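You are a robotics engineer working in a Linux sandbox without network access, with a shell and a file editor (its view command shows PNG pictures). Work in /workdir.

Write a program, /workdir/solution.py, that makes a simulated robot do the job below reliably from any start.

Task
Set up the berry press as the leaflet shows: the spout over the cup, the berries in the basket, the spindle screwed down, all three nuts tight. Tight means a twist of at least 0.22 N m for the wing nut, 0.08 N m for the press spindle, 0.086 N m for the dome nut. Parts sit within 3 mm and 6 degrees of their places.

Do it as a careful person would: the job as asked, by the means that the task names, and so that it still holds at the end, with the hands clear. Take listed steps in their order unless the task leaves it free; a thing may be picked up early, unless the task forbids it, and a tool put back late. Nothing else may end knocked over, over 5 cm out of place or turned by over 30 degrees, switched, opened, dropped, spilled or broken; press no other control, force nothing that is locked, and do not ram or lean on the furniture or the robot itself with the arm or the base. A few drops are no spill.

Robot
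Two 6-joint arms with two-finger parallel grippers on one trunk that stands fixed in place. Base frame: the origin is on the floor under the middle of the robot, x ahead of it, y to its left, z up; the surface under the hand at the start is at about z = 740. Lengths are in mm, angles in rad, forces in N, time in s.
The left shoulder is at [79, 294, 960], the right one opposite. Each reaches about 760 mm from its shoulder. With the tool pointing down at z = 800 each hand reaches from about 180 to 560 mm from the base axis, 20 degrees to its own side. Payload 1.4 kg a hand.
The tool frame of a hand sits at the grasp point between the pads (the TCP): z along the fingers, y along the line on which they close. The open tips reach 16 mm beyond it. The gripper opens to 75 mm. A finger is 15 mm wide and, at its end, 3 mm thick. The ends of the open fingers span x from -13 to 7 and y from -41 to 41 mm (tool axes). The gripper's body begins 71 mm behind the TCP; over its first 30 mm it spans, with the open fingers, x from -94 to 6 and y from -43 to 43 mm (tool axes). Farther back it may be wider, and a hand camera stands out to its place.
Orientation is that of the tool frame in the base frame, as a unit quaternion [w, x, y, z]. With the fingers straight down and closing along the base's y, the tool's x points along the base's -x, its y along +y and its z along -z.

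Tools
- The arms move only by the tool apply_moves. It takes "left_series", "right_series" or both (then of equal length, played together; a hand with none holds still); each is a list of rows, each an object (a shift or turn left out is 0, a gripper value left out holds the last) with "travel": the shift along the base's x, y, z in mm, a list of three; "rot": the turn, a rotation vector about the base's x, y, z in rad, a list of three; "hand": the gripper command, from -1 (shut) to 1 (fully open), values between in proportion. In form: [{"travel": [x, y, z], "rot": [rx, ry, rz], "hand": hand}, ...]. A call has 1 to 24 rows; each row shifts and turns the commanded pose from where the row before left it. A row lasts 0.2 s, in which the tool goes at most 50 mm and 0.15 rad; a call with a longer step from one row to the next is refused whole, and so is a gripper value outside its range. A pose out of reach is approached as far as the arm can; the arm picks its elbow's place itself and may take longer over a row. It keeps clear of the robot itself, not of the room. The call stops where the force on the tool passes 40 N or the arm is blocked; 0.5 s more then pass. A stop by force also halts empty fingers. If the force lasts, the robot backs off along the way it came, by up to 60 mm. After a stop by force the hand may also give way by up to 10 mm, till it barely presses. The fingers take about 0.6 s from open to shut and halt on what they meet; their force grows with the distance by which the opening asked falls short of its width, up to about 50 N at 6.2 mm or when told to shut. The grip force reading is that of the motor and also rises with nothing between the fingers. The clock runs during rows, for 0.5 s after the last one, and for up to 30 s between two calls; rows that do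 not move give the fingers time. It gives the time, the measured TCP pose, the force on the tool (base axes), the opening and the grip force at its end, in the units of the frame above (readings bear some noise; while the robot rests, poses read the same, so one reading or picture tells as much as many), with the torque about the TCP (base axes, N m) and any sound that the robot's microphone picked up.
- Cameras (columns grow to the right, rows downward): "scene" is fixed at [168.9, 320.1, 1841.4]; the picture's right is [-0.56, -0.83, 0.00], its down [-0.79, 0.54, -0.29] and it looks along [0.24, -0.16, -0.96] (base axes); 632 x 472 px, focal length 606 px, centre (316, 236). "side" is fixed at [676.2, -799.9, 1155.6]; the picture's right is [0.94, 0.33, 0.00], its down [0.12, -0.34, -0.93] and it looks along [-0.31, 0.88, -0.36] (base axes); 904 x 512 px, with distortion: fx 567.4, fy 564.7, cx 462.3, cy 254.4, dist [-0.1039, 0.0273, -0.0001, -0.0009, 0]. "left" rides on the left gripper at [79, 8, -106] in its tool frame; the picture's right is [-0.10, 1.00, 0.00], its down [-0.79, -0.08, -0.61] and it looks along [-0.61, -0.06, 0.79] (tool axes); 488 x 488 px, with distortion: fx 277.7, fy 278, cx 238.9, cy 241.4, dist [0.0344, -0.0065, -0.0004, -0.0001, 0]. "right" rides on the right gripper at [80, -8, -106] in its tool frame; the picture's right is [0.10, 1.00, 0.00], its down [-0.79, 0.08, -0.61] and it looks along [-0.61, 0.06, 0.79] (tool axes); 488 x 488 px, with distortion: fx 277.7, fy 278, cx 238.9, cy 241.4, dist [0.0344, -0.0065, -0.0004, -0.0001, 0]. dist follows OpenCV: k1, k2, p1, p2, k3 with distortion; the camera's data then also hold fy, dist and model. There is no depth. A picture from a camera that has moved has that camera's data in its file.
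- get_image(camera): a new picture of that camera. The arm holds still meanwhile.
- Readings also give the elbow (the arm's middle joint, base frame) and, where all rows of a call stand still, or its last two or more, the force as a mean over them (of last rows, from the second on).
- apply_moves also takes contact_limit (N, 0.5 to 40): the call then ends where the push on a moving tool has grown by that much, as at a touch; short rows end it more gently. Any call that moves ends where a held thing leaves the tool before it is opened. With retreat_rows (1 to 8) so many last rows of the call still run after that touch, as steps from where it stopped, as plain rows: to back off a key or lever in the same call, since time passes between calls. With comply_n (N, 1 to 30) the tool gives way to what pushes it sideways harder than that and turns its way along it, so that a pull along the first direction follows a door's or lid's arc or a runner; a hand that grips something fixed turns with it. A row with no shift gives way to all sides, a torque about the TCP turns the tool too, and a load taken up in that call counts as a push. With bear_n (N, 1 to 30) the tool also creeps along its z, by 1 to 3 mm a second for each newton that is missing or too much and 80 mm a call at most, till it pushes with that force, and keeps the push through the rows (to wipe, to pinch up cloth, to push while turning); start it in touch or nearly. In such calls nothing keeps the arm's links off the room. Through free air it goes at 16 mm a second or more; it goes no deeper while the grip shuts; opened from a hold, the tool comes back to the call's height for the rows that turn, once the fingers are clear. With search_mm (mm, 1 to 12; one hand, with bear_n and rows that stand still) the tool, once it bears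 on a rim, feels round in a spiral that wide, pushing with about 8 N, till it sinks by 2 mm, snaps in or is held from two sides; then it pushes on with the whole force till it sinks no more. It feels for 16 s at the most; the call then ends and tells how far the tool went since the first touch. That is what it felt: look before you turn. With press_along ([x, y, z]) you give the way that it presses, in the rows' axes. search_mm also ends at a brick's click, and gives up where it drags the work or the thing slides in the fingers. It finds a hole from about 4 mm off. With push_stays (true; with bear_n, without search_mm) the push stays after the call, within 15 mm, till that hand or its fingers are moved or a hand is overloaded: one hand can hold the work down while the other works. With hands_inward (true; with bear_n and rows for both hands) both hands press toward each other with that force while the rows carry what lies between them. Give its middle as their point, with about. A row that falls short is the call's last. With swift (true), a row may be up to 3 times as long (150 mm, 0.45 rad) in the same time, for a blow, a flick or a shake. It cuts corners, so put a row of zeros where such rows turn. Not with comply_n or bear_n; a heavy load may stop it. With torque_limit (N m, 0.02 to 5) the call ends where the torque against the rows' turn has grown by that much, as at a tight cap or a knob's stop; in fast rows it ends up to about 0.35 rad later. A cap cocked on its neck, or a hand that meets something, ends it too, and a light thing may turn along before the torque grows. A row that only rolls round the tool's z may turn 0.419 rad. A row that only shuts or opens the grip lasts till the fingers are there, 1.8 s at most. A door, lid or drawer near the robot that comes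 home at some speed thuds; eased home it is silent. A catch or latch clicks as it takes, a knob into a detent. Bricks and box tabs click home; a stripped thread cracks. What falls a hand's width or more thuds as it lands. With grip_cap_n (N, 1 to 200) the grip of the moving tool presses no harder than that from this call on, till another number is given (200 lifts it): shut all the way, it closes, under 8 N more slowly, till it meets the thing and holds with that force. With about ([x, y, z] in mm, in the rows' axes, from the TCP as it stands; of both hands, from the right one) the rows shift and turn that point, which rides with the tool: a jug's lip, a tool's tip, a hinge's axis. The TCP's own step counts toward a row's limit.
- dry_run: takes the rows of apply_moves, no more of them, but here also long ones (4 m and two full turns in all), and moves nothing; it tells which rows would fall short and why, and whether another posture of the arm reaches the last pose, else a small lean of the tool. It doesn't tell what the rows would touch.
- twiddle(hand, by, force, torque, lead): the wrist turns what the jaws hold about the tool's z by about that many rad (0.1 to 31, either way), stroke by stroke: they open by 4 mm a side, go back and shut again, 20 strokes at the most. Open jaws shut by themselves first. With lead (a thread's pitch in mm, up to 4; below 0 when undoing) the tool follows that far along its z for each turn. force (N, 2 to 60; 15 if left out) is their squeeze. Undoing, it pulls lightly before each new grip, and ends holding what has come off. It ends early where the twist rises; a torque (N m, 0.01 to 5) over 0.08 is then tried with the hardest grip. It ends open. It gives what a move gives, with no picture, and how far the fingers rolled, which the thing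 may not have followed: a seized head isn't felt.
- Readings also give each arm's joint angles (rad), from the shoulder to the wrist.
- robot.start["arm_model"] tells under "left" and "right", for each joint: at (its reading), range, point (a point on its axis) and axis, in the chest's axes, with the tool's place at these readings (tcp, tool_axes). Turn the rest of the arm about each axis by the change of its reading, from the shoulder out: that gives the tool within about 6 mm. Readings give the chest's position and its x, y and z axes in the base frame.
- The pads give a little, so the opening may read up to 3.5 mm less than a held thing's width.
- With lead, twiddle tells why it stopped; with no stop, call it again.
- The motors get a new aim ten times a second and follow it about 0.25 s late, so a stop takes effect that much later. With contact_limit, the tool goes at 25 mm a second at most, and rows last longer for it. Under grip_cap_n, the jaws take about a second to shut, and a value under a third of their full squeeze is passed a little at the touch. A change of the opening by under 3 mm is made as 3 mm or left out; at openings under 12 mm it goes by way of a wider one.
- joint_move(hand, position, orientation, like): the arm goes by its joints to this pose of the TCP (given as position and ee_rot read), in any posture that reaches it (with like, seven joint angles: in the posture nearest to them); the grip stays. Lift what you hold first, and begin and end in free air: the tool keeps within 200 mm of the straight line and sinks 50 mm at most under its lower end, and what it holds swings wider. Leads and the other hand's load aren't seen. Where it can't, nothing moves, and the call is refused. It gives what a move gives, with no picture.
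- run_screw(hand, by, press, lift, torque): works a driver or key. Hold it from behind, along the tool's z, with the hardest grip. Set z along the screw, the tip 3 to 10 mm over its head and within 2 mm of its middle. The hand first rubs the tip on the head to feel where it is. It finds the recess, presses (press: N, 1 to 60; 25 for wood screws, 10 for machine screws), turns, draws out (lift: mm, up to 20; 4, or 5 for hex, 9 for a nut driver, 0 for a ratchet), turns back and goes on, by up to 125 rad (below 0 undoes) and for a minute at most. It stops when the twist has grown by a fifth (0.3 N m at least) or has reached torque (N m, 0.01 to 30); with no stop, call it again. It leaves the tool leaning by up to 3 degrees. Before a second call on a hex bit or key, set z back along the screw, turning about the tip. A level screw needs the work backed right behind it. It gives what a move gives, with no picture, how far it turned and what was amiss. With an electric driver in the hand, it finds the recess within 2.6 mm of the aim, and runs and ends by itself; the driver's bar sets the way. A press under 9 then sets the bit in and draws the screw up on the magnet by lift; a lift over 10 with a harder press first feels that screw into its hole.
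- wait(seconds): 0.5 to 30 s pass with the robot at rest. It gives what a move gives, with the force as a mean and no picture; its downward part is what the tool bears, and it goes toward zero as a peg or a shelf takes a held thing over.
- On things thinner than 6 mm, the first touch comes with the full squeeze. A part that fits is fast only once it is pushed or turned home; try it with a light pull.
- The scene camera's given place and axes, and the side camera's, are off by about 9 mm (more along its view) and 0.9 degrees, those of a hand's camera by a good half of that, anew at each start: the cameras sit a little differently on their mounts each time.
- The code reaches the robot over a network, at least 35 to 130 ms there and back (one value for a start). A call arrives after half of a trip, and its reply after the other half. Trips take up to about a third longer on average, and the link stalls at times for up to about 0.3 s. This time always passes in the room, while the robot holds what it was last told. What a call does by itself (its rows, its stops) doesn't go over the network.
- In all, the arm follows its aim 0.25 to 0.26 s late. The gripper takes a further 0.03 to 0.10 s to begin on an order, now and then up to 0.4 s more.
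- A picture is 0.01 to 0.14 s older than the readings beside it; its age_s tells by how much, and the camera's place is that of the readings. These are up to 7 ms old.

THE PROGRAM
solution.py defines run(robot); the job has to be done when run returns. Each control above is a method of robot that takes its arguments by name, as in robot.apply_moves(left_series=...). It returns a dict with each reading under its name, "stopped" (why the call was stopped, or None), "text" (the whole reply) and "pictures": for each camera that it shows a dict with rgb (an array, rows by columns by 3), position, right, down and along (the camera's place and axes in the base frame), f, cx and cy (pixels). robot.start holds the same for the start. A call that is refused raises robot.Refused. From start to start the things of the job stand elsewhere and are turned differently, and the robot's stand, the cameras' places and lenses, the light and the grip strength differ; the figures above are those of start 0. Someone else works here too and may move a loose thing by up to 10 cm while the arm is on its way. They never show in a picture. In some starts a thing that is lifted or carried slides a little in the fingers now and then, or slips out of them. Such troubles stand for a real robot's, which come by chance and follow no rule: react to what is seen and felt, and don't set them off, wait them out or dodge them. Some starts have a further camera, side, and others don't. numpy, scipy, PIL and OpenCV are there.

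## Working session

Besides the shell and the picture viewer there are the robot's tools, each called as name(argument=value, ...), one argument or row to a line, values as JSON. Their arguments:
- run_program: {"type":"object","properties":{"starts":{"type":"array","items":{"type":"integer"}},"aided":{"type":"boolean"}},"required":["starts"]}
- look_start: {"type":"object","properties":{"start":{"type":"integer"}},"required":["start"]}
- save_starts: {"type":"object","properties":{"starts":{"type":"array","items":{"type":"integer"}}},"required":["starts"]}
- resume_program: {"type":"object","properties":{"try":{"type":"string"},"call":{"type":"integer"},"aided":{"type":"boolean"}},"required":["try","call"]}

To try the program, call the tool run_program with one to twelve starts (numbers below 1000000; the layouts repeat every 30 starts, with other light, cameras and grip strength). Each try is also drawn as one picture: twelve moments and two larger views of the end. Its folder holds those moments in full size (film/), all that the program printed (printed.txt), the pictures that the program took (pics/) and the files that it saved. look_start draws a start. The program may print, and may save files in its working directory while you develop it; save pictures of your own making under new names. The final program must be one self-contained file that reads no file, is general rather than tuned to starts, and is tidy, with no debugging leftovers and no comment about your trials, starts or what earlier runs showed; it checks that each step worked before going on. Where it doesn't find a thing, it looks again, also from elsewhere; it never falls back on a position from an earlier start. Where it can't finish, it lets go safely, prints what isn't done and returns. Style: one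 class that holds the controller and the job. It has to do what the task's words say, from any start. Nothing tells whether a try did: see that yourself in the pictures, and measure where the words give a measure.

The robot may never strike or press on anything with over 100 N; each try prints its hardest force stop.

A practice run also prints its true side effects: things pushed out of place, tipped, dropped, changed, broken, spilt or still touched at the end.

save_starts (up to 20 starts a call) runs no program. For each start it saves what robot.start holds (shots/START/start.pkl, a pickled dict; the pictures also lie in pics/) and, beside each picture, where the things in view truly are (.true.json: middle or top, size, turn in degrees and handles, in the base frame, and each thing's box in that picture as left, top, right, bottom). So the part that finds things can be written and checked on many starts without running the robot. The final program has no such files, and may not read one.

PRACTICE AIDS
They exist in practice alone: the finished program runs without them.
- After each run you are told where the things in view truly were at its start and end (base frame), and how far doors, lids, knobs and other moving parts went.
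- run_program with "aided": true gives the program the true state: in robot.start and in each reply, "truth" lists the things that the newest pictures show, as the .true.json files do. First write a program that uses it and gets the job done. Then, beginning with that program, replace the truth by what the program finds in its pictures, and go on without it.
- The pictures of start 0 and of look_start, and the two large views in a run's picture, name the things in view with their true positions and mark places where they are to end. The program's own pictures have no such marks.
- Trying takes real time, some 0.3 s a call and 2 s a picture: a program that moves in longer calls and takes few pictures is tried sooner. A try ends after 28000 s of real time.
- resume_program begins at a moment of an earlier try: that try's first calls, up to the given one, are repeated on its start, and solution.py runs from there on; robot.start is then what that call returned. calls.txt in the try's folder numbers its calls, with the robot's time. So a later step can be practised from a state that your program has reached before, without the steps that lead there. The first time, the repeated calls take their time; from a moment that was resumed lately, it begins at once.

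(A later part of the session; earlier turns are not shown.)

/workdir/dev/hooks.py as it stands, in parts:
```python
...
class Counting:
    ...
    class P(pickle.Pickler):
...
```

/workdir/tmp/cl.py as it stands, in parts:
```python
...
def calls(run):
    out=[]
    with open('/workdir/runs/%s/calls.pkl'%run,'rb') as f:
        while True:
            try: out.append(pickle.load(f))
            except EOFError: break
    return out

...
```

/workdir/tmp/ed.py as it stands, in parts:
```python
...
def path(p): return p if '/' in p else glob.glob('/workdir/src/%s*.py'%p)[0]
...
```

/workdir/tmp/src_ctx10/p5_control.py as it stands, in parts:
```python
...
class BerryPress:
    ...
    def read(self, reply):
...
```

```bash
cd /workdir && cat src/pa_survey.py; cat dev/replay.py; cat tmp/ed.py
```

```text
    # ------------------------------------------------------------ finding things

    def finds(self, view, parts, others):
        """What a picture shows of these parts, no two in one place: (odds, weight of the evidence, kind, pose)."""
        grid = grid_of(self.table, *TABLE_HALF + 10, 3)
        contrast, matches = contrasts(view.tints(grid)), []
        for kind in {part.kind: None for part in parts}:
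            alike = [part for part in parts if part.kind == kind]
            part = min(alike, key=lambda part: part.trust)
            points = [np.append(each.spot[:2], TABLE) for each in alike
                      if each.spot is not None and view.shown(each, self.pose_of(each), others) > 0.3]
            reaches = [0.4 * part.radius + 28] * len(points)
            for point in view.blobs(part, grid, contrast, others) if part.trust < SURE else ():
                if all(norm((point - each)[:2]) > 0.3 * part.radius + 15 for each in points):
                    points.append(point)
                    reaches.append(0.6 * part.radius + (30 if kind == "basket" else 8))
            missing = len(alike)
            for point, reach in zip(points, reaches):
                found = view.match(part, point, reach, others) if missing else []
                matches += [(odds, part, T) for odds, T in found if odds > -4]
                missing -= any(odds > 6 for odds, _ in found)
        matches.sort(key=lambda match: -match[0])
        outlines = [cv2.convexHull(view.project(apply(T, part.cloud)).astype(np.float32)) for _, part, T in matches]
        free, finds = np.ones(len(matches), bool), []
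        for i, (odds, part, T) in enumerate(matches):
            if not free[i] or odds < -1.5:
                continue
            lead = odds + 2
            for k, (rival, other, place) in enumerate(matches):
                shared = cv2.intersectConvexConvex(outlines[i], outlines[k])[0]
                if free[k] and shared > 0.4 * min(cv2.contourArea(outlines[i]), cv2.contourArea(outlines[k])):
                    free[k] = False
                    if other is not part or abs(wrap(offset(place, T)[5], 2 * PI / part.yaws)) > 0.3:
                        lead = min(lead, 2 * (odds - rival))
            sharp = min(1, max(1.3, part.radius / 40) / view.grain(T[:3, 3])) * view.shown(part, T, others)
            finds.append((odds, min(lead, 5) * sharp ** 2 + 0.02 * (odds + 2), part.kind, T))
        return finds

    def scan(self, view, arm=None, parts=None):
        """Notes what a picture shows of the things on the table."""
        loads = [each.load for each in self.arms if each.load]
        loose = [part for part in parts or self.parts.values() if part.seat is None and part not in loads]
        others = [(part.solids, self.pose_of(part)) for part in self.standing(loose) + loads]
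        for kinds in ROUNDS:
            group, eye = [part for part in loose if part.kind in kinds], inv(view.T)
            screens = {part: self.pose_of(part) for part in group if part.top > 100 and part.spot is not None}
            for odds, weight, kind, T in self.finds(view, group, others) if group else ():
                T = view.T @ eye @ T
                alike = [part for part in group if part.kind == kind]
                same = [part for part in alike if part.spot is not None and norm(
                    (part.spot_at(T) - part.spot) * (1, 1, 100)) < 20 + 0.1 * part.radius + 10 * view.grain(T[:3, 3])]
                part = max(same, key=lambda part: part.trust) if same else min(alike, key=lambda part: part.trust, default=None)
                dbg("   find", kind, "%.1f" % weight, part and part.name, "same" * len(same), T[:2, 3])
                if part is None or not same and weight < part.trust:
                    continue
                group = [each for each in group if each is not part]
                if not same or part.trust < min(weight, 1):
                    part.spot, part.trust = part.spot_at(T), part.trust * bool(same)
                    self.unsettle(part, 25, 0.15)
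                part.trust += weight if arm else min(weight, 1.5)
                if odds > 2 or part.top > 100:
                    screens[part] = T
                if arm and weight > 0.5 and part.name != "leaflet":
                    before = inv(view.T)
                    self.sight(arm, view, part, flat(*part.spot_at(T), (T @ inv(part.rest))[2, 3]) @ part.rest)
                    screens = {each: view.T @ before @ place for each, place in screens.items()}
            others += [(part.solids, T) for part, T in screens.items()]

    @staticmethod
    def prospects(cameras, points):
        """How likely each of these hand cameras is to make out a thing at each of the points."""
        rays = points - cameras[:, None, :3, 3]
        x, y, z = np.moveaxis(rays @ cameras[:, :3, :3], -1, 0)
        beside_fingers = (np.abs(x) < 0.72 * z) & (y < -0.12 * z) | (np.abs(x) < 0.15 * z) & (y < 0.35 * z)
        distance = norm(rays, axis=2)
        near = np.minimum(np.minimum(distance / 220, 320 / distance), 0.92) ** 1.5
        return (beside_fingers & (y > -0.72 * z)) * near * np.sqrt(np.abs(rays[..., 2]) / distance)

    def go_look(self, points, chances, eyes, arms=None):
        """Takes a hand to where it is likeliest to see a thing that has these chances to be at the points.

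        It keeps away from the earlier places of the camera in eyes, and adds the new one.
        Returns the arm, and how well it sees each point.
        """
        tall = [part for part in self.standing() if part.top > 100]
        lowest = TABLE + (90 if len(tall) == 2 else 240)
        likely = np.argsort(-chances)[:300] if np.sort(chances)[-300:].sum() > 0.8 * chances.sum() else slice(0, None, 4)
        options = []
        for arm in arms or self.arms:
            tools = arm.views[arm.views[:, 2, 3] > lowest]
            cameras = tools @ arm.mount
            fresh = np.prod([1 - 0.9 * np.exp(-(norm(cameras[:, :3, 3] - eye, axis=1) / 120) ** 2) for eye in eyes], 0)
            fresh = fresh * (1 - norm(tools[:, :3, 3] - arm.tool()[:3, 3], axis=1) / 3000)
            options += zip(self.prospects(cameras, points[likely]) @ chances[likely] * fresh, fresh, [arm] * len(tools), tools)
        best = (0,)
        for hope, fresh, arm, T in sorted(options, key=lambda option: -option[0]):
            if hope < 1.15 * best[0] or hope == 0:
                break
            if self.room(arm, [arm.solve(T)], 75).min() < 35:
                continue
            eye = apply(T, arm.mount[:3, 3])
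            shown = self.prospects((T @ arm.mount)[None], points)[0] * ~ROBOT.hides(points, eye)
            for part in tall:
                back = inv(self.pose_of(part))
                local = apply(back, points)
                shown *= ~hidden(part.solids, local, apply(back, eye)) | (norm(local, axis=1).max() < part.size)
            best = max(best, (shown[likely] @ chances[likely] * fresh, arm, T, shown, eye), key=lambda option: option[0])
        if len(best) == 1:
            raise Trouble("no hand can look there")
        _, arm, T, shown, eye = best
        eyes.append(eye)
        self.make_way(arm)
        self.travel(arm, T, None if arm.load else 75)
        return arm, shown

    def locate(self, parts, looks):
        """Looks from place after place till these parts are surely found."""
        points = grid_of(shifted(self.table, 12 * UP), *TABLE_HALF - 15, 20).reshape(-1, 3)
        unseen, eyes = 1.0 * (self.clearance(np.c_[points, 0 * points[:, 0]], self.parts.values()) > 0), []
        for _ in range(looks):
            chances = 0
            for part in parts:
                if part.trust < (1 if part.name == "leaflet" else SURE):
                    chances += unseen / len(points) * (1 if part.spot is None else 0.2)
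                    if part.spot is not None:
                        variance = self.covariance[part.slot, part.slot][0, 0] + 400 + 0.2 * part.radius ** 2
                        bell = np.exp(-0.5 * ((points[:, :2] - part.spot[:2]) ** 2).sum(1) / variance)
                        chances += np.sqrt(unseen) * bell / (bell.sum() + 1e-9)
            if not np.any(chances):
                return
            arm, shown = self.go_look(points, chances, eyes)
            dbg("LOOK", arm.name, eyes[-1], self.robot.t, {p.name: round(p.trust, 1) for p in parts if p.trust < SURE})
            self.scan(self.look(arm), arm)
            unseen *= 1 - shown

    def overview(self):
        """Parks both hands, and scans the scene camera's picture."""
        for arm in sorted(self.arms, key=lambda arm: -arm.side * arm.tool()[1, 3]):
            self.park(arm)
        self.scan(View(self.robot.get_image(camera="scene")["pictures"]["scene"]))

    def survey(self):
        """Finds everything on the table, and calibrates the hands' cameras and the arms on the way."""
        frame = self.frame
        self.scan(View(self.robot.start["pictures"]["scene"]), parts=[frame, self.parts["leaflet"]])
        self.overview()
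        for arm in self.arms:
            self.find_mount(arm)
        if frame.trust < 1:
            self.locate([frame], 20)
        if frame.trust < 1:
            raise Trouble("the frame is not found")
        before = frame.spot.copy()
        marks = [(x, 0, z) for x in (-POST_X, POST_X) for z in (20, 160)] + [(0, RING_Y, 15), (0, 0, PLATTER)]
        for arm in self.arms:
            eyes = []
            for _ in range(3):
                self.go_look(apply(self.pose_of(frame), marks), np.ones(len(marks)), eyes, [arm])
                self.scan(self.look(arm), arm, [frame])
            dbg("CAL", arm.errors / DEG, frame.spot)
        error = (frame.spot - before) * (1, 1, 0)
        self.table = shifted(self.table, error)
        for part in self.standing([frame]):
            part.spot += error
        self.locate(list(self.parts.values()), 24)
        corners = apply(self.table, [(*corner, 0) for corner in (TABLE_HALF - 35) * list(product((-1, 1), repeat=2))])
        self.area = np.vstack([corners[:, :2], *[part.footprint(self.pose_of(part)) for part in self.standing() if part.trust > SURE]])

    def lose(self, part):
        """Notes that a part has left a hand or its seat, and may be anywhere near."""
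        T = self.pose_of(part)
        dbg("LOST", part.name, T[:3, 3])
        for arm in self.arms:
            arm.load = None if arm.load is part else arm.load
        part.spot, part.seat, part.trust, part.caught = np.append(T[:2, 3], yaw_of(T)), None, 0, False

    def find_again(self, parts):
        """Looks for parts that aren't where they were thought to be."""
        for part in parts:
            part.trust = 0
            self.unsettle(part, 60, 1)
        self.overview()
        self.locate(parts, 14)
# exec this. replay(run, ck, until) -> j in the state just after call `until` (old=True: the run's own code, then state moved into the current code)
import sys,os,json,glob,pickle,io,contextlib,numpy as np,cv2
exec(open('/workdir/tmp/cl.py').read())
class Stop(BaseException): pass
class Refused(Exception): pass
def loadpic(f):
    d=json.load(open(f[:-4]+'.json')); d['rgb']=cv2.imread(f)[:,:,::-1].copy(); return d
class Fake:
    Refused=Refused
    def __init__(s,run):
        s.d=glob.glob('/workdir/runs/%s*'%run)[0]; s.C={c[0]:c for c in calls(s.d.split('/')[-1])}; s.n=0; s.until=1e9; s.t=0; s.truth=None
        st=int(s.d.split('start')[-1]); s.start=pickle.load(open('/workdir/shots/%d/start.pkl'%(st%30),'rb'))
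        g=[n for n,c in s.C.items() if c[1]=='get_image']
        p=sorted([x for x in glob.glob(s.d+'/pics/*.png') if not os.path.basename(x).startswith('000')],key=lambda x:int(os.path.basename(x).split('_')[0]))
        s.pics=dict(zip(g[::-1],p[::-1]))
    def reply(s,n):
        _,k,kw,r=s.C[n]; r=dict(r)
        if k=='get_image': r['pictures']={kw['camera']:loadpic(s.pics[n])}
        if r.get('truth'): s.truth=r['truth']
        s.t=r.get('time_s',s.t); return r
    def __getattr__(s,k):
        def g(**kw):
            if s.n>=s.until: raise Stop()
            if s.C[s.n+1][1]!=k:
                if k=='joint_move': raise Refused()
                raise RuntimeError('diverged at %d: %s vs %s'%(s.n+1,k,s.C[s.n+1][1]))
            s.n+=1; return s.reply(s.n)
        return g
def module(src):
    src=src.replace("sys.stdout = open('out.txt', 'w', buffering=1)","").replace("BerryPress.note = _note","")
    M={'__name__':'m'}; exec(compile(src,'m','exec'),M); M['dbg']=lambda *a: print(*a) if a[0]!='DONE' else None; return M
def current():
    return module(''.join(open(f).read() for f in sorted(glob.glob('/workdir/src/p*.py')))+open('/workdir/dev/hooks.py').read())
def state(M,run,ck,fake=None):
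    r=fake or Fake(run); ft=M['find_table']; M['find_table']=lambda v:(0,0,0); j=M['BerryPress'](r); M['find_table']=ft
    M['load_state'](j,run,ck); n=r.n
    while r.C[n][1]=='get_image': n-=1
    j.reply=r.reply(n); return j
def replay(run,ck,until,name=None,quiet=True):
    """stops when the code asks for call until+1; saves checkpoint `name` (default c<until>)"""
    r=Fake(run); M=module(open(r.d+'/solution.py').read()); j=state(M,run,ck,r); r.until=until
    todo=list(M['STEPS']); todo=todo[todo.index(ck[:-5])+1:] if ck!='survey' else todo
    with contextlib.redirect_stdout(io.StringIO() if quiet else sys.stdout):
        try:
            for p in todo: j.persist(j.mount,j.parts[p])
        except Stop: pass
        here=os.getcwd(); os.chdir(r.d); M['save_state'](j,name or 'c%d'%until); os.chdir(here)
def at(M,run,call):
    """current code, in the state just after `call` of the run"""
    d=glob.glob('/workdir/runs/%s*'%run)[0]
    if not os.path.exists(d+'/ck/c%d.pkl'%call):
        cks=[(int(l.split(' call ')[1].split()[0]),l[11:].split(' call')[0]) for l in open(d+'/out.txt') if l.startswith('CHECKPOINT')]
        replay(run,max(c for c in cks if c[0]<=call)[1],call)
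    return state(M,run,'c%d'%call)
def draw(view,items,f='/workdir/tmp/a.jpg',sc=2):
    im=cv2.resize(view.rgb[:,:,::-1],None,fx=sc,fy=sc,interpolation=cv2.INTER_CUBIC)
    for px,col in zip(items,[(0,255,0),(255,255,0),(255,0,255),(0,255,255)]*5):
        for u,v in px: cv2.circle(im,(int(((u+.5)*sc-.5)*16),int(((v+.5)*sc-.5)*16)),10,col,-1,cv2.LINE_AA,4)
    if f: cv2.imwrite(f,im,[1,88])
    return im
import re,glob,os
os.chdir('/workdir')
def path(p): return p if '/' in p else glob.glob('/workdir/src/%s*.py'%p)[0]
def sub(p,a,b,n=1):
    p=path(p); s=open(p).read(); assert s.count(a)>=1,(p,a); open(p,'w').write(s.replace(a,b) if n==0 else s.replace(a,b,n))
def between(p,a,b,new):
    p=path(p); s=open(p).read(); assert a in s,(p,a); i=s.index(a); assert not b or b in s[i:],(p,b); k=s.index(b,i) if b else len(s); open(p,'w').write(s[:i]+new+s[k:])
```

```bash
cd /workdir && cat src/p3_vision.py; cat dev/hooks.py | head -120; cat dev/t_f.py dev/build.py
```

```text
# ---------------------------------------------------------------- pictures

class View:
    """A picture with the pose of its camera, and the means to fit known solids to it."""

    def __init__(self, picture, T=None):
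        axes = np.stack([picture["right"], picture["down"], picture["along"]], 1)
        self.T = pose(rot_nearest(axes), picture["position"]) if T is None else T
        self.focal = np.array([picture["f"], picture.get("fy", picture["f"])])
        self.centre = np.array([picture["cx"], picture["cy"]])
        self.dist = np.array(picture.get("dist", np.zeros(5)), float)
        self.rgb = np.asarray(picture["rgb"])
        self.smooth = cv2.GaussianBlur(self.rgb.astype(np.float32), (0, 0), 0.6)
        self.blockers = [([ROBOT], pose())]
        self.strengths, self.levels = None, {}

    def coarser(self, factor):
        """The same view with pixels that are about this many times as large."""
        factor = 1.3 ** max(round(np.log(factor) / np.log(1.3)), 0)
        if factor not in self.levels:
            view = self.levels[factor] = copy(self)
            view.smooth = cv2.resize(self.smooth, None, fx=1 / factor, fy=1 / factor, interpolation=cv2.INTER_AREA)
            view.focal, view.centre, view.strengths = self.focal / factor, (self.centre + 0.5) / factor - 0.5, None
        self.levels[factor].T = self.T
        return self.levels[factor]

    def project(self, points):
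        local = (np.asarray(points, float) - self.T[:3, 3]) @ self.T[:3, :3]
        depth = np.maximum(local[..., 2], 1e-3)
        x, y = local[..., 0] / depth, local[..., 1] / depth
        r = np.minimum(x * x + y * y, 3)
        k1, k2, p1, p2, k3 = self.dist
        g = 1 + r * (k1 + r * (k2 + r * k3))
        u, v = x * g + 2 * p1 * x * y + p2 * (r + 2 * x * x), y * g + p1 * (r + 2 * y * y) + 2 * p2 * x * y
        return np.stack([u, v], -1) * self.focal + self.centre

    def inside(self, pixels, margin=3):
        return ((pixels > margin) & (pixels < np.array(self.smooth.shape[1::-1]) - 1 - margin)).all(-1)

    def tints(self, points):
        """Brightness, redness and blueness, as logarithms, toward a grid of points; NaN beyond the picture."""
        pixels = self.project(points).astype(np.float32)
        red, green, blue = np.moveaxis(np.log(cv2.remap(self.smooth, pixels, None, cv2.INTER_LINEAR) + 10), -1, 0)
        return np.where(self.inside(pixels)[..., None], np.stack([green, red - green, blue - green], -1), np.nan)

    def behind(self, things, points):
        """Which of the points are hidden by any of the things, given as (solids, pose)."""
        hit = np.zeros(points.shape[:-1], bool)
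        for solids, T in things:
            back = inv(T)
            hit[~hit] = hidden(solids, apply(back, points[~hit]), apply(back, self.T[:3, 3]))
        return hit

    def samples(self, solids, T, others=()):
        """The visible edge points of solids at T: points, pixels, normals in the picture, weights."""
        eye = self.T[:3, 3]
        local_eye = apply(inv(T), eye)
        rows = np.vstack([solid.edges(local_eye) for solid in solids])
        points = apply(T, rows[:, :3])
        pixels = self.project(points)
        seen = self.inside(pixels) & ((points - eye) @ self.T[:3, 2] > 15)
        seen[seen] = ~self.behind([(solids, T), *self.blockers, *others], points[seen])
        rows, pixels = rows[seen], pixels[seen]
        tangent = self.project(apply(T, rows[:, :3] + 0.2 * rows[:, 3:6])) - pixels
        length = norm(tangent, axis=1) + 1e-9
        normals = np.stack([tangent[:, 1], -tangent[:, 0]], 1) / length[:, None]
        return points[seen], pixels, normals, rows[:, 6] * np.minimum(5 * length, 1)

    def nearest_edges(self, pixels, normals, spread):
        """For each pixel, how far along its normal the likeliest edge lies, and how clear it is."""
        reach = np.ceil(2.2 * spread)
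        steps = np.arange(-reach - 0.5, reach + 0.6, 0.5)
        colour = 0
        for aside in (-1.2, 0, 1.2):
            grid = pixels[:, None] + steps[:, None] * normals[:, None] + aside * (normals[:, None, ::-1] * (-1, 1))
            colour = colour + cv2.remap(self.smooth, grid.astype(np.float32), None, cv2.INTER_LINEAR,
                                        borderMode=cv2.BORDER_REPLICATE) / 3
        slope = (colour[:, 2:] - colour[:, :-2]) / (colour.mean(1, keepdims=True) + 15)
        grey = slope.mean(2, keepdims=True)
        g = np.sqrt(grey[..., 0] ** 2 + 3 * ((slope - grey) ** 2).sum(2))
        left, mid, right, steps = g[:, :-2], g[:, 1:-1], g[:, 2:], steps[2:-2]
        peak = mid * ((mid >= left) & (mid > right))
        best = np.arange(len(g)), (peak / (peak + 0.12) * np.exp(-0.5 * (steps / spread) ** 2)).argmax(1)
        bend = np.minimum(left[best] - 2 * mid[best] + right[best], -1e-6)
        distance = steps[best[1]] + 0.25 * np.clip((left[best] - right[best]) / bend, -1, 1)
        return distance, peak[best] ** 2 / (peak[best] ** 2 + 0.07 ** 2)

    def fit(self, solids, T, mean, covariance, others=(), spreads=(3, 2, 1.5, 1.2, 1, 1)):
        """Refines the pose T, given the covariance of its offset from mean.

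        Returns the pose, the covariance that is left, and the share of the visible edges that was
        found. Edges may all seem a little too far out or in, which is allowed for as a seventh unknown.
        """
        prior = np.zeros((7, 7))
        prior[:6, :6], prior[6, 6] = inv(covariance), 1 / 0.15 ** 2
        for spread in spreads:
            points, pixels, normals, weights = self.samples(solids, T, others)
            if len(points) < 12:
                return T, covariance, 0.0
            distance, clear = self.nearest_edges(pixels, normals, spread)
            G = np.stack([((self.project(points + 0.01 * e) - pixels) * normals).sum(1) * 100 for e in np.eye(3)], 1)
            outward = pixels - pixels.mean(0)
            swell = (outward * normals).sum(1) / norm(outward, axis=1).mean()
            J = np.column_stack([G, np.cross(points - T[:3, 3], G), swell])
            x, x0 = np.zeros(7), np.append(offset(T, mean), 0)
            for _ in range(5):
                trust = weights * clear / (1 + (2 * (distance - J @ x) / spread) ** 2) ** 1.5 / spread ** 2
                left = inv(J.T * trust @ J + prior)
                x = left @ (J.T * trust @ distance - prior @ x0)
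            T = nudged(T, x[:6])
        found = weights * clear * np.exp(-0.5 * ((distance - J @ x) / 0.8) ** 2)
        return T, left[:6, :6], found.sum() / weights.sum()

    def hunt(self, solids, T, mean, covariance, others):
        """Like fit, for a large thing whose pose is doubtful: the best fit from many leans and turns round T."""
        leans = np.arange(-5, 5.1, 2.5) * DEG
        poses = [nudged(T, np.array([0, 0, 0, *turn])) for turn in product(leans, leans, leans[::2])]
        found = self.coarser(2.2).search(solids, poses, disc_of_shifts(30, 3, (-16, 0, 16)), others)
        fits = [self.fit(solids, start, mean, covariance, others, (5, 4, 3, 2, 1.5, 1, 1)) for _, start in found[:6]]
        return max(fits, key=lambda fit: fit[2], default=(T, covariance, 0.0))

    def edge_strengths(self):
        """How clear an edge lies at each pixel, for each of twelve directions of its normal."""
        if self.strengths is None:
            image = cv2.GaussianBlur(self.smooth, (0, 0), 0.5)
            level = cv2.GaussianBlur(image, (0, 0), 3) + 15
            slopes = [cv2.Sobel(image, cv2.CV_32F, dx, 1 - dx, scale=1 / 8) / level for dx in (1, 0)]
            greys = [s.mean(2, keepdims=True) for s in slopes]
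            gx, gy = (np.concatenate([g, 1.73 * (s - g)], 2) for s, g in zip(slopes, greys))
            xx, yy, xy = (gx * gx).sum(2), (gy * gy).sum(2), (gx * gy).sum(2)
            turns = [(float(np.cos(a)), float(np.sin(a))) for a in np.arange(12) * PI / 12]
            across = [np.sqrt(np.maximum(c * c * xx + s * s * yy + 2 * c * s * xy, 0)) for c, s in turns]
            clean = [np.maximum(across[k] - 1.5 * across[k - 6], 0) for k in range(12)]
            self.strengths = np.stack([cv2.GaussianBlur(g / (g + 0.04), (0, 0), 1.0) for g in clean])
        return self.strengths

    def search(self, solids, poses, shifts, others=(), most=160, least=5):
        """The best of the shifts for each of the poses, as (score, pose), the best first."""
        strengths, found = self.edge_strengths(), []
        for T in poses:
            points, _, normals, weights = self.samples(solids, T, others)
            if len(points) < 12:
                continue
            some = np.linspace(0, len(points) - 1, min(most, len(points))).astype(int)
            bins = np.rint(np.arctan2(normals[some, 1], normals[some, 0]) * 12 / PI).astype(int) % 12
            pixels = np.rint(self.project(points[some] + shifts[:, None])).astype(int)
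            u, v = (np.clip(pixels[..., i], 0, strengths.shape[2 - i] - 1) for i in (0, 1))
            scores = strengths[bins, v, u] @ weights[some] / (weights[some].sum() + least)
            found.append((scores.max(), shifted(T, shifts[scores.argmax()])))
        return sorted(found, key=lambda item: -item[0])

    def judge(self, part, T, share, others):
        """The log odds that a part lies at T, from the share of its edges found and the colours in and round it."""
        eye, corners = self.T[:3, 3], apply(T, part.points)
        shadow = eye + (corners - eye) * ((eye[2] - TABLE) / np.maximum(eye[2] - corners[:, 2:], 0.4 * (eye[2] - TABLE)))
        low, high = shadow.min(0)[:2], shadow.max(0)[:2]
        step = max(1.0, (high - low).max() / 70)
        grid = grid_of(flat(*(low + high) / 2, z=TABLE - 1), *(high - low) / 2 + 30 * step, step)
        tints = self.tints(grid)
        inside, clear = self.behind([(part.solids, T)], grid), np.isfinite(tints[..., 0])
        near = cv2.distanceTransform(np.uint8(~inside), cv2.DIST_L2, 3) * step < 14 + 0.1 * part.radius
        clear[near] &= ~self.behind([*self.blockers, *others], grid[near])
        body, rim = inside & clear, near & ~inside & clear
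        if body.sum() < 20 or rim.sum() < 20:
            return -np.inf
        contrast = contrasts(tints)
        alike = likeness(contrast, part.tint)
        stray = norm((contrast[body].mean(0) - part.tint) / ((0.13, 0.022, 0.03) + (0, 0.12, 0.17) * np.abs(part.tint)))
        colours = (5 * alike[body].mean() - 4 * min(alike[rim].sum() / body.sum(), 1) - 1.2 * min(stray, 6)
                   + 4.2 * woodiness(contrast[rim], 0, 0.08).mean() - 5.4)
        return 13.5 * (share - SHARES[part.kind]) + colours * (0.35 if part.kind == "basket" else 1)

    def shown(self, part, T, others):
        """The share of a part at T that is in the picture and behind nothing else."""
        points = apply(T, part.cloud)
        return (self.inside(self.project(points)) & ~self.behind([*self.blockers, *others], points)).mean()

    def grain(self, point):
        """The size of a pixel at a point."""
        return norm(point - self.T[:3, 3]) / self.focal[0]

    def blobs(self, part, grid, contrast, others, most=10):
        """The places on the table at which the colour is most like a part's, from a grid of contrasts 3 mm apart."""
        scale = max(0.15 * (18 if part.kind == "spindle" else min(part.radius, 25 + 0.25 * part.radius)), 1.33)
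        alike = likeness(contrast, part.tint).astype(np.float32)
        middle, n = cv2.GaussianBlur(alike, (0, 0), scale), part.radius / 3 + part.top / 6 + scale
        ways = [np.rint(n * rot_z(k * PI / 12)[:2, 0]).astype(int) for k in range(12)]
        through = np.max([np.minimum(np.roll(middle, way, (0, 1)), np.roll(middle, -way, (0, 1))) for way in ways], 0)
        response = middle - 0.5 * cv2.GaussianBlur(alike, (0, 0), 2.5 * scale) - 0.7 * through
        peaks = (response == cv2.dilate(response, np.ones((int(5 * scale) | 1,) * 2))) & (response > 0.1)
        points, eye = grid[peaks][np.argsort(-response[peaks])], self.T[:3, 3]
        points = points[~self.behind([*self.blockers, *others], points)][:most]
        return eye + (points - eye) * (1 - 0.4 * part.top / (eye[2] - TABLE))

    def match(self, part, point, reach, others):
        """How a part lies best on the table within reach of a point, and how at quite another turn: (odds, pose)."""
        grain = self.grain(point)
        step, period = max(part.radius / 20, 1.2, grain, reach / 25), 2 * PI / part.yaws
        yaws = np.arange(0, period, min(2 * step / part.radius, 0.25)) if part.yaws < 24 else [0]
        coarse = self.coarser(step / grain / 1.3)
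        covariance = np.diag([5, 5, 3, 0.01, 0.01, 0.1 if part.yaws < 24 else 0.001]) ** 2
        found = coarse.search(part.solids, [flat(*point[:2], yaw) @ part.rest for yaw in yaws], disc_of_shifts(reach, step), others, 100)
        matches = []
        while found and len(matches) < 2:
            start = found[0][1]
            T = coarse.fit(part.solids, start, start, covariance, others, (2, 1.5, 1))[0]
            T, _, share = self.fit(part.solids, T, start, covariance, others)
            matches.append((self.judge(part, T, share, others), T))
            if matches[0][0] < -2:
                break
            if part.kind == "pan" and len(matches) == 1:
                return self.spouts(part, T, covariance, others)
            found = [item for item in found if abs(wrap(offset(item[1], T)[5], period)) > period / 4]
        return matches

    def spout_turns(self, pan, T, span, others):
        """A pan whose bowl lies at T, turned by up to span: (score of the spout's edges, pose), the best first."""
        turns = [T @ pose(rot_z(yaw)) for yaw in np.arange(-span, span, min(span / 25, 0.04))]
        return self.search(pan.solids[1:], turns, np.zeros((1, 3)), [*others, (pan.solids[:1], T)], least=40)

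    def spouts(self, pan, T, covariance, others):
        """Matches for a pan whose bowl lies at T, with the two likeliest turns of its spout."""
        found, matches = self.spout_turns(pan, T, PI, others), []
        while found and len(matches) < 2:
            T, _, share = self.fit(pan.solids, found[0][1], found[0][1], covariance, others)
            matches.append((min(self.judge(pan, T, share, others), 0.5 + 30 * max(found[0][0] - 0.15, 0)), T))
            found = [item for item in found if abs(offset(item[1], T)[5]) > 0.5]
        return matches


def disc_of_shifts(radius, step, heights=(0,)):
    ticks = np.arange(-(radius // step), radius // step + 1) * step
    return np.array([(x, y, z) for x in ticks for y in ticks for z in heights if np.hypot(x, y) <= radius], float)


def grid_of(T, half_x, half_y, step):
    """Points on the x-y plane of the pose T, rows along x and columns along y."""
    x, y = np.meshgrid(np.arange(-half_x, half_x + 1, step), np.arange(-half_y, half_y + 1, step), indexing="ij")
    return apply(T, np.stack([x, y, 0 * x], -1))


def wood_tint(tints):
    """The table's redness and blueness in this light, from tints that mostly show it."""
    tint = np.array(WOOD)
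    for spread in (0.12, 0.07, 0.05, 0.05):
        weights = woodiness(tints, tint, spread)
        tint = (np.nansum(tints[..., 1:] * weights[..., None], (0, 1)) + WOOD) / (weights.sum() + 1)
    return tint


def woodiness(tints, tint, spread=0.05):
    """How much each of the tints is like the table's, from 0 to 1."""
    return np.nan_to_num(np.exp(-0.5 * (((tints[..., 1:] - tint) / (0.7 * spread, spread)) ** 2).sum(-1)))


def contrasts(tints):
    """A grid of tints less those of the bare table round each."""
    weights = woodiness(tints, wood_tint(tints))[..., None] + 1e-9
    sums = np.dstack([np.nan_to_num(tints) * weights, weights])
    sums = cv2.resize(cv2.GaussianBlur(sums[::2, ::2], (0, 0), 6), sums.shape[1::-1]) + 0.01 * sums.sum((0, 1)) / weights.sum()
    return tints - sums[..., :3] / sums[..., 3:]


def likeness(contrast, tint):
    """How likely each contrast is to come from a thing of this tint, rather than from the table or something else."""
    spread, grain = (0.35, 0.045, 0.06) + (0, 0.35, 0.4) * np.abs(tint), np.array([0.15, 0.025, 0.035])
    own = np.exp(-0.5 * (((contrast - tint) / spread) ** 2).sum(-1))
    table = np.exp(-0.5 * ((contrast / grain) ** 2).sum(-1)) * (spread / grain).prod()
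    return np.nan_to_num(own / (own + table + 0.03))


def find_table(view, step=6):
    """The spot of the table top, with its x pointing away from the robot, from its colour and its edges."""
    tint = wood_tint(view.tints(grid_of(flat(520, 0), 160, 350, step)))
    rows, columns = (2 * TABLE_HALF / step).astype(int)
    best = (-np.inf,)
    for yaw in np.arange(-75, 75, 1.0) * DEG:
        grid = grid_of(flat(0, 0, yaw) @ pose(p=(550, 0, 0)), 600, 1000, step)
        tints = view.tints(grid)
        votes = np.where(np.isnan(tints[..., 0]), 0, np.minimum(woodiness(tints, tint), 0.4) - 0.1)
        score = cv2.blur(votes, (columns, rows), borderType=cv2.BORDER_CONSTANT)
        for axis, length, apart in ((0, (columns, 2), rows), (1, (2, rows), columns)):
            slope = np.nan_to_num(norm(np.gradient(tints * (1, 2, 2), axis=axis), axis=2))
            edge = cv2.blur(np.minimum(slope, 0.15), length, borderType=cv2.BORDER_CONSTANT)
            score += 0.25 * (np.roll(edge, apart // 2, axis) + np.roll(edge, -apart // 2, axis))
        best = max(best, (score.max(), *grid.reshape(-1, 3)[score.argmax(), :2], yaw))
    return np.array(best[1:])

import sys, pickle, time, os, traceback
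ORDER = list(STEPS)
np.set_printoptions(precision=2, suppress=True, linewidth=200)
sys.stdout = open('out.txt', 'w', buffering=1)
NAMES = {'berry press frame': 'frame', 'enamel juice cup': 'cup', 'spouted juice pan': 'pan', 'grooved drain disc': 'disc',
         'perforated press basket': 'basket', 'muslin berry parcel': 'berries', 'pressing plate': 'plate', 'press yoke': 'yoke',
         'cross handle': 'handle', 'wing nut': 'wing', 'press spindle': 'spindle', 'dome nut': 'dome', 'spindle holder': 'holder', 'leaflet': 'leaflet'}
def truth_spots(things):
    out = {}
    for t in things:
        k = NAMES.get(t['name'], t['name']); c = np.array(t['centre']); R = rot_z(t['yaw'] * DEG)
        if k == 'wing': k = 'wing 2' if 'wing 1' in out else 'wing 1'
        p = c + R @ [0, {'frame': 34, 'pan': 16}.get(k, 0), 0]
        out[k] = np.array([p[0], p[1], (t['yaw'] - 90 * (k == 'spindle')) * DEG])
    return out
class Counting:
    def __init__(s, robot): s.r = robot; s.n = 0; s.start = robot.start; s.Refused = robot.Refused; s.log = []; s.truth = robot.start.get('truth'); s.t = 0
    def __getattr__(s, k):
        f = getattr(s.r, k)
        def g(**kw):
            r = f(**kw); s.n += 1
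            if 'truth' in r and r['truth']: s.truth = r['truth']
            s.t = r.get('time_s', s.t)
            with open('calls.pkl', 'ab') as fh: pickle.dump((s.n, k, kw, {a: b for a, b in r.items() if a != 'pictures'}), fh)
            if r.get('stopped'): print('   !! call', s.n, k, 'stopped:', r['stopped'])
            snd = [l for l in r.get('text', '').split('\n') if 'sound' in l or 'heard' in l]
            if snd: print('   !! call', s.n, snd)
            return r
        return g
def overlay(view, items, name, sc=2):
    im = cv2.resize(view.rgb[:, :, ::-1], None, fx=sc, fy=sc, interpolation=cv2.INTER_CUBIC)
    for px, col in zip(items, [(0, 255, 0), (255, 255, 0), (255, 0, 255), (0, 255, 255)] * 5):
        for u, v in px:
            cv2.circle(im, (int(((u + .5) * sc - .5) * 16), int(((v + .5) * sc - .5) * 16)), 9, col, -1, cv2.LINE_AA, 4)
    os.makedirs('ov', exist_ok=True); cv2.imwrite('ov/%s.jpg' % name, im, [1, 88])
def show(x): return np.r_[x[:3], np.array(x[3:]) / DEG].round(2)
def _true_rel(j, part, T):
    if not j.robot.truth or part.spot is not None: return ''
    th = [t for t in j.robot.truth if NAMES.get(t['name']) == part.kind]; F = truth_spots(j.robot.truth).get('frame')
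    if not th or F is None or getattr(j, '_seen', None) is None: return ''
    mid = {'pan': (0, -16, 10)}.get(part.kind, (0, 0, part.points[:, 2].max() / 2))
    mine = apply(inv(j._seen) @ T, mid); t = min(th, key=lambda t: norm(apply(inv(flat(*F)), t['centre']) - mine))
    return 'ERR %s tilt %s' % (j._seen[:3, :3] @ (mine - apply(inv(flat(F[0], F[1], F[2] + wrap(yaw_of(j._seen) - F[2]).clip(-0.009, 0.009))), t['centre'])), t['tilt'])
_lap = BerryPress.look_at_press
def _lap2(j, arm, name=None):
    j._seen = None; v, j._seen = _lap(j, arm, name); return v, j._seen
BerryPress.look_at_press = _lap2
def _note(j, view, part, T, others, share, x, chi):
    if not hasattr(view, 'tag'): view.tag = '%04d' % j.robot.n; view.items = []
    view.items.append(view.samples(part.solids, T, others)[1]); overlay(view, view.items, view.tag)
    print('   see', view.tag, part.name, 'share %.2f chi %.1f' % (share, chi), show(x), _true_rel(j, part, T))
    os.makedirs('fits', exist_ok=True)
    with open('fits/%s.pkl' % view.tag, 'ab') as f:
        pickle.dump(dict(part=part.name, T=T, cam=view.T, share=share, tools=[(a.name, a.tool(), a.gap, a.load and a.load.name) for a in j.arms],
                         others={p.name: j.pose_of(p) for p in j.parts.values()}, seated=[p.name for p in j.parts.values() if p.seat is not None]), f)
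BerryPress.note = _note
def save_state(j, name, **extra):
    d = {k: v for k, v in vars(j).items() if not callable(v) and k not in ('robot', 'reply', 'parts', 'arms', 'left', 'right', 'frame')}
    parts = {k: {a: v for a, v in vars(p).items() if a not in ('solids', 'grip', 'grips', 'cloud', 'grasps', 'size', 'points', 'step', 'enough', 'alike', 'top', 'radius', 'tint', 'weight')} for k, p in j.parts.items()}
    class P(pickle.Pickler):
        def persistent_id(s, o): return o.name if isinstance(o, (Arm, Part)) else [(p.name, p.grips.index(o)) for p in j.parts.values() if o in p.grips][0] if isinstance(o, Grip) else None
    os.makedirs('ck', exist_ok=True)
    with open('ck/%s.pkl' % name, 'wb') as f: P(f).dump((d, [dict(vars(a)) for a in j.arms], parts, extra, j.robot.n))
    print('CHECKPOINT', name, 'call', j.robot.n, 't', j.robot.t)
def load_state(j, run, name):
    import glob
    class U(pickle.Unpickler):
        def persistent_load(s, k): return j.parts[k[0]].grips[k[1]] if isinstance(k, tuple) else j.left if k == 'left' else j.right if k == 'right' else j.parts[k]
    d, arms, parts, extra, n = U(open(sorted(glob.glob('/workdir/runs/%s*/ck/%s.pkl' % (run, name)))[0], 'rb')).load()
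    vars(j).update(d); j.robot.n = n
    for a, v in zip(j.arms, arms): vars(a).update(v)
    for k, v in parts.items(): vars(j.parts[k]).update({a: b for a, b in v.items() if a != 'grip'})
    return extra
def true_of(j, *names, cam='scene'):
    j.robot.get_image(camera=cam)
    for t in j.robot.truth:
        if NAMES.get(t['name']) in names: print('   TRUE', {k: v for k, v in t.items() if k not in ('box', 'size')})
def dbg(*a):
    if a and a[0] == 'DONE': save_state(a[2], a[1] + '_done'); print('cpu %.0f' % time.process_time())
    else: print(*a)

def run(robot):
    robot = Counting(robot); j = BerryPress(robot)
    _survey = j.survey
    def survey():
        _survey(); save_state(j, 'survey')
        print('SPOTS', {p.name: (None if p.spot is None else p.spot.round(1).tolist(), round(p.trust, 1)) for p in j.parts.values()})
    j.survey = survey
    try:
        j.work()
    except Exception:
        print('CRASH', traceback.format_exc())
    print('END t', robot.t, 'cpu', time.process_time(), 'calls', robot.n)
import glob,sys
src=''.join(open(f).read() for f in sorted(glob.glob('/workdir/src/p*.py')))
open('/workdir/dev/core.py','w').write(src)
if len(sys.argv)>1 and sys.argv[1]=='final':
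    open('/workdir/solution.py','w').write(src)
elif len(sys.argv)>1:
    open('/workdir/solution.py','w').write(src+'\n'+open('/workdir/dev/hooks.py').read()+'\n'+open(sys.argv[1]).read())
```

```bash
cd /workdir && cat tmp/cl.py; cat > tmp/t50.py <<'E'
exec(open('/workdir/tmp/cl.py').read())
import glob,os,numpy as np,re
for d in sorted(glob.glob('runs/04[67]_start*')):
    r=os.path.basename(d)
    cks=[(int(l.split(' call ')[1].split()[0]),l[11:].split(' call')[0]) for l in open(d+'/out.txt') if l.startswith('CHECKPOINT')]
    F=P=None; out=[]; last=None
    for n,k,kw,rep in calls(r):
        for t in rep.get('truth') or []:
            if t['name']=='berry press frame': F=t
            if t['name']=='spouted juice pan': P=t
        if F and P and P['centre'][2]>795 and P['centre'][2]<805 and cks and any(c[1]=='pan_done' and c[0]<=n for c in cks):
            y=round((P['yaw']-F['yaw']+180)%360-180)
            if y!=last:
                st=[c[1] for c in cks if c[0]<=n][-1]
                out.append('%s:%d'%(st[:-5],y)); last=y
    print(r,' '.join(out))
E
python3 tmp/t50.py; grep -h "stopped" runs/04[67]_start*/out.txt | grep '!!' | sed 's/call [0-9]*//; s/[0-9.]\+/N/g' | cut -c1-170 | sort | uniq -c | sort -rn | head -12; grep -c SLID runs/04[67]_start*/out.txt | tr '\n' ' '
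```

```text
import pickle
def calls(run):
    out=[]
    with open('/workdir/runs/%s/calls.pkl'%run,'rb') as f:
        while True:
            try: out.append(pickle.load(f))
            except EOFError: break
    return out

def picfile(d,n):
    import glob,os
    g=[c[0] for c in calls(d.split('/')[-1]) if c[1]=='get_image']
    p=sorted([x for x in glob.glob(d+'/pics/*.png') if not os.path.basename(x).startswith('000')],key=lambda x:int(os.path.basename(x).split('_')[0]))
    return p[g.index(n)+len(p)-len(g)]
046_start30 pan:0 basket:1 basket:0 basket:1 plate:0 plate:1 plate:0 plate:1 plate:0 plate:1 plate:0 wing 2:1 wing 2:0 wing 2:1 wing 2:0
046_start33 pan:-2
046_start42 
046_start65 pan:-1
047_start72 pan:1 pan:0
047_start73 pan:-1 pan:0 plate:-1 plate:0 plate:-1 plate:0 plate:-1 plate:0 plate:-1 plate:0 plate:-1 plate:0
047_start74 pan:0
047_start75 pan:2 disc:1
047_start76 pan:-2 plate:-3 plate:-2 plate:-3 plate:-4
047_start77 pan:1 plate:0 plate:1 plate:0 plate:1 plate:0 plate:1
047_start78 pan:1 plate:0 plate:1 plate:0 plate:1 plate:0 plate:1 plate:0 plate:1
047_start79 pan:0
047_start80 pan:-3 plate:-4 plate:-3 plate:-4 plate:-3 plate:-4 plate:-3 plate:-4
047_start81 pan:0 pan:1 plate:0 plate:1
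047_start82 pan:0 pan:1
047_start83 pan:0
     30    !!  apply_moves stopped: stopped in row N (left hand): the torque grew by the amount asked; the commanded pose is now the measured one
     24    !!  apply_moves stopped: stopped in row N (left hand): the arm was blocked; the commanded pose is now the measured one
      2    !!  apply_moves stopped: stopped in row N (right hand): the force on the tool passed its limit at N N (the readings are from after the stop); the commanded pose is now
      2    !!  apply_moves stopped: stopped in row N (left hand): the arm was blocked (hand on something outside); the commanded pose is now the measured one
      2    !!  apply_moves stopped: stopped in row N (left hand): the arm was blocked (forearm on something outside); the commanded pose is now the measured one
      1    !!  joint_move stopped: stopped (left hand): the force on the tool passed its limit at N N (the readings are from after the stop); the commanded pose is now the measur
      1    !!  apply_moves stopped: stopped in row N (left hand): the force on the tool passed its limit at N N (the readings are from after the stop); the commanded pose is now 
runs/046_start30/out.txt:7 runs/046_start33/out.txt:1 runs/046_start42/out.txt:3 runs/046_start65/out.txt:0 runs/047_start72/out.txt:0 runs/047_start73/out.txt:0 runs/047_start74/out.txt:0 runs/047_start75/out.txt:0 runs/047_start76/out.txt:1 runs/047_start77/out.txt:1 runs/047_start78/out.txt:1 runs/047_start79/out.txt:2 runs/047_start80/out.txt:1 runs/047_start81/out.txt:0 runs/047_start82/out.txt:1 runs/047_start83/out.txt:0 
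```

```bash
cd /workdir && grep -h "SEAT pan" runs/04[67]_start*/out.txt; awk '/PLAN pan/{f=1} f{print} /CHECKPOINT pan_done/{exit}' runs/047_start80/out.txt | cut -c1-170 | tail -22; grep -n -m3 -B6 -A3 "forearm on" runs/047_start81/out.txt | cut -c1-200 | head -40
```

```text
   SEAT pan [ 0.81  0.1   0.72  0.53  0.   -0.17]
   SEAT pan [-0.57  0.78  0.03  0.29  0.   -2.17]
   SEAT pan [-0.11  1.07 -0.01  0.3   0.   -5.31]
   SEAT pan [-1.34  0.72  1.29  0.31  0.   -0.  ]
   SEAT pan [ 0.01 -0.76  0.31  0.11  0.    0.19]
   SEAT pan [-0.22  0.77  0.94  0.16  0.   -0.66]
   SEAT pan [ 0.04 -1.17 -0.13  0.22  0.   -0.25]
   SEAT pan [ 0.11 -0.77  0.11  0.38  0.    2.43]
   SEAT pan [ 0.83  0.14  0.33  0.18  0.   -1.98]
   SEAT pan [-0.65  0.59  0.32  0.3   0.    0.95]
   SEAT pan [-0.09  0.85  0.27  0.14  0.    0.32]
   SEAT pan [-0.06 -0.2   0.11  0.25  0.    0.52]
   SEAT pan [-0.63 -0.38 -0.31  0.29  0.   -2.42]
   SEAT pan [ 0.79 -0.15  0.48  0.2   0.   -0.04]
   SEAT pan [-0.13  0.74  0.36  0.05  0.    0.  ]
   SEAT pan [ 0.6   0.64  0.16  0.14  0.   -0.14]
   spout 0.00 0.0
   see 0063 pan share 0.54 chi 0.0 [ 0.26 -0.66  0.17 -0.28  1.05 -0.04] ERR [ 0.49 -2.7  -0.54] tilt 1
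   line up [-2.41 -1.18  3.44 -0.34  0.75 -0.01]
   work in 0 0 [ 2.5  -0.44  2.4 ] [ 0.38 -1.12 -1.88 -0.01  0.1  -0.11] entry 6.3 [-7.1  2.1 -0.7]
   see 0066 frame share 0.65 chi 1.1 [-0.51 -0.47  0.15 -0.13  0.2  -0.17] 
   spout 0.00 0.0
   see 0066 pan share 0.50 chi 0.0 [ 0.71 -0.56 -0.34 -0.16  0.64 -0.05] ERR [ 0.62 -3.64 -2.55] tilt 1
   spout 0.00 0.0
   see 0066 pan share 0.52 chi 0.0 [-0.03 -0.25  0.32 -0.44  1.56 -0.  ] ERR [ 0.03 -3.29 -1.64] tilt 1
   seen [ 0.62 -2.69 -1.53  0.09 -0.28 -0.22]
   work in 0 0 [3.45 0.   3.81] [ 0.43 -2.08 -1.64  0.   -0.21 -0.24] entry 6.3 [0.5 0.4 0.4]
   see 0071 frame share 0.66 chi 0.6 [-0.26 -0.19  0.13 -0.16  0.07 -0.12] 
   spout 0.00 0.0
   see 0071 pan share 0.49 chi 0.0 [ 0.69 -0.77 -0.27 -0.49  0.56 -0.04] ERR [ 0.29 -4.45 -2.5 ] tilt 1
   spout 0.09 -19.2
   see 0071 pan share 0.45 chi 0.0 [ 0.01  0.18 -0.03  0.47  1.26 -0.04] ERR [-0.83 -1.33 -0.86] tilt 1
   seen [ 0.31 -2.44 -1.67 -0.28 -0.2  -0.26]
   see 0074 frame share 0.64 chi 1.5 [-0.04 -0.88  1.22 -0.14  0.01 -0.13] 
   spout 0.31 0.0
   see 0074 pan share 0.63 chi 0.0 [-0.37  0.63 -0.31  0.27 -0.12 -2.06] ERR [-0.36 -0.95 -0.03] tilt 0
   SEAT pan [-0.63 -0.38 -0.31  0.29  0.   -2.42]
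CHECKPOINT pan_done call 74 t 197.9
487-   see 0434 frame share 0.76 chi 4.3 [ 2.16 -2.01  0.26 -0.07 -0.1  -0.23] 
488-   see 0434 wing 2 share 0.41 chi 0.0 [ 0.32 -0.36  0.27  0.03  0.29  0.63] ERR [-0.3   1.12  1.35] tilt 0
489-   SEAT wing 2 [ 0.25 -0.42  0.5   0.29  0.    0.  ]
490-CHECKPOINT wing 2_done call 434 t 857.8
491-cpu 117
492-PLAN spindle left [287.96 -41.5  746.5 ] lean 42 42 [ 1.07  0.66  2.05 -0.36  1.85  0.37] 857.8
493:   !! call 435 apply_moves stopped: stopped in row 13 (left hand): the arm was blocked (forearm on something outside); the commanded pose is now the measured one
494:Trouble: the left arm was stopped: stopped in row 13 (left hand): the arm was blocked (forearm on something outside); the commanded pose is now the measured one
495-   !! call 439 joint_move stopped: stopped (left hand): the force on the tool passed its limit at 40 N (the readings are from after the stop); the commanded pose is now the measured one
496-PLAN spindle left [350.  427.  746.5] lean -25 -25 [-0.52  0.75  1.91  0.61  1.17  0.94] 870.1
497-   fell short [-24.17   4.26 -24.44   0.11  -3.1   -4.49] [ 0.41  1.07  1.13  0.6   1.95 -1.98]
498:   !! call 444 apply_moves stopped: stopped in row 9 (left hand): the arm was blocked (forearm on something outside); the commanded pose is now the measured one
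499-Trouble: the left arm was stopped: stopped in row 9 (left hand): the arm was blocked (forearm on something outside); the commanded pose is now the measured one
500-PLAN spindle left [287.96 -41.5  746.5 ] lean 42 42 [ 1.07  0.66  2.05 -0.36  1.85  0.37] 886.2
501-   pinpoint [(2.5, array([ 32.37, -13.  ,  -0.02])), (-3.6, array([40.51,  2.01,  3.07]))]
```

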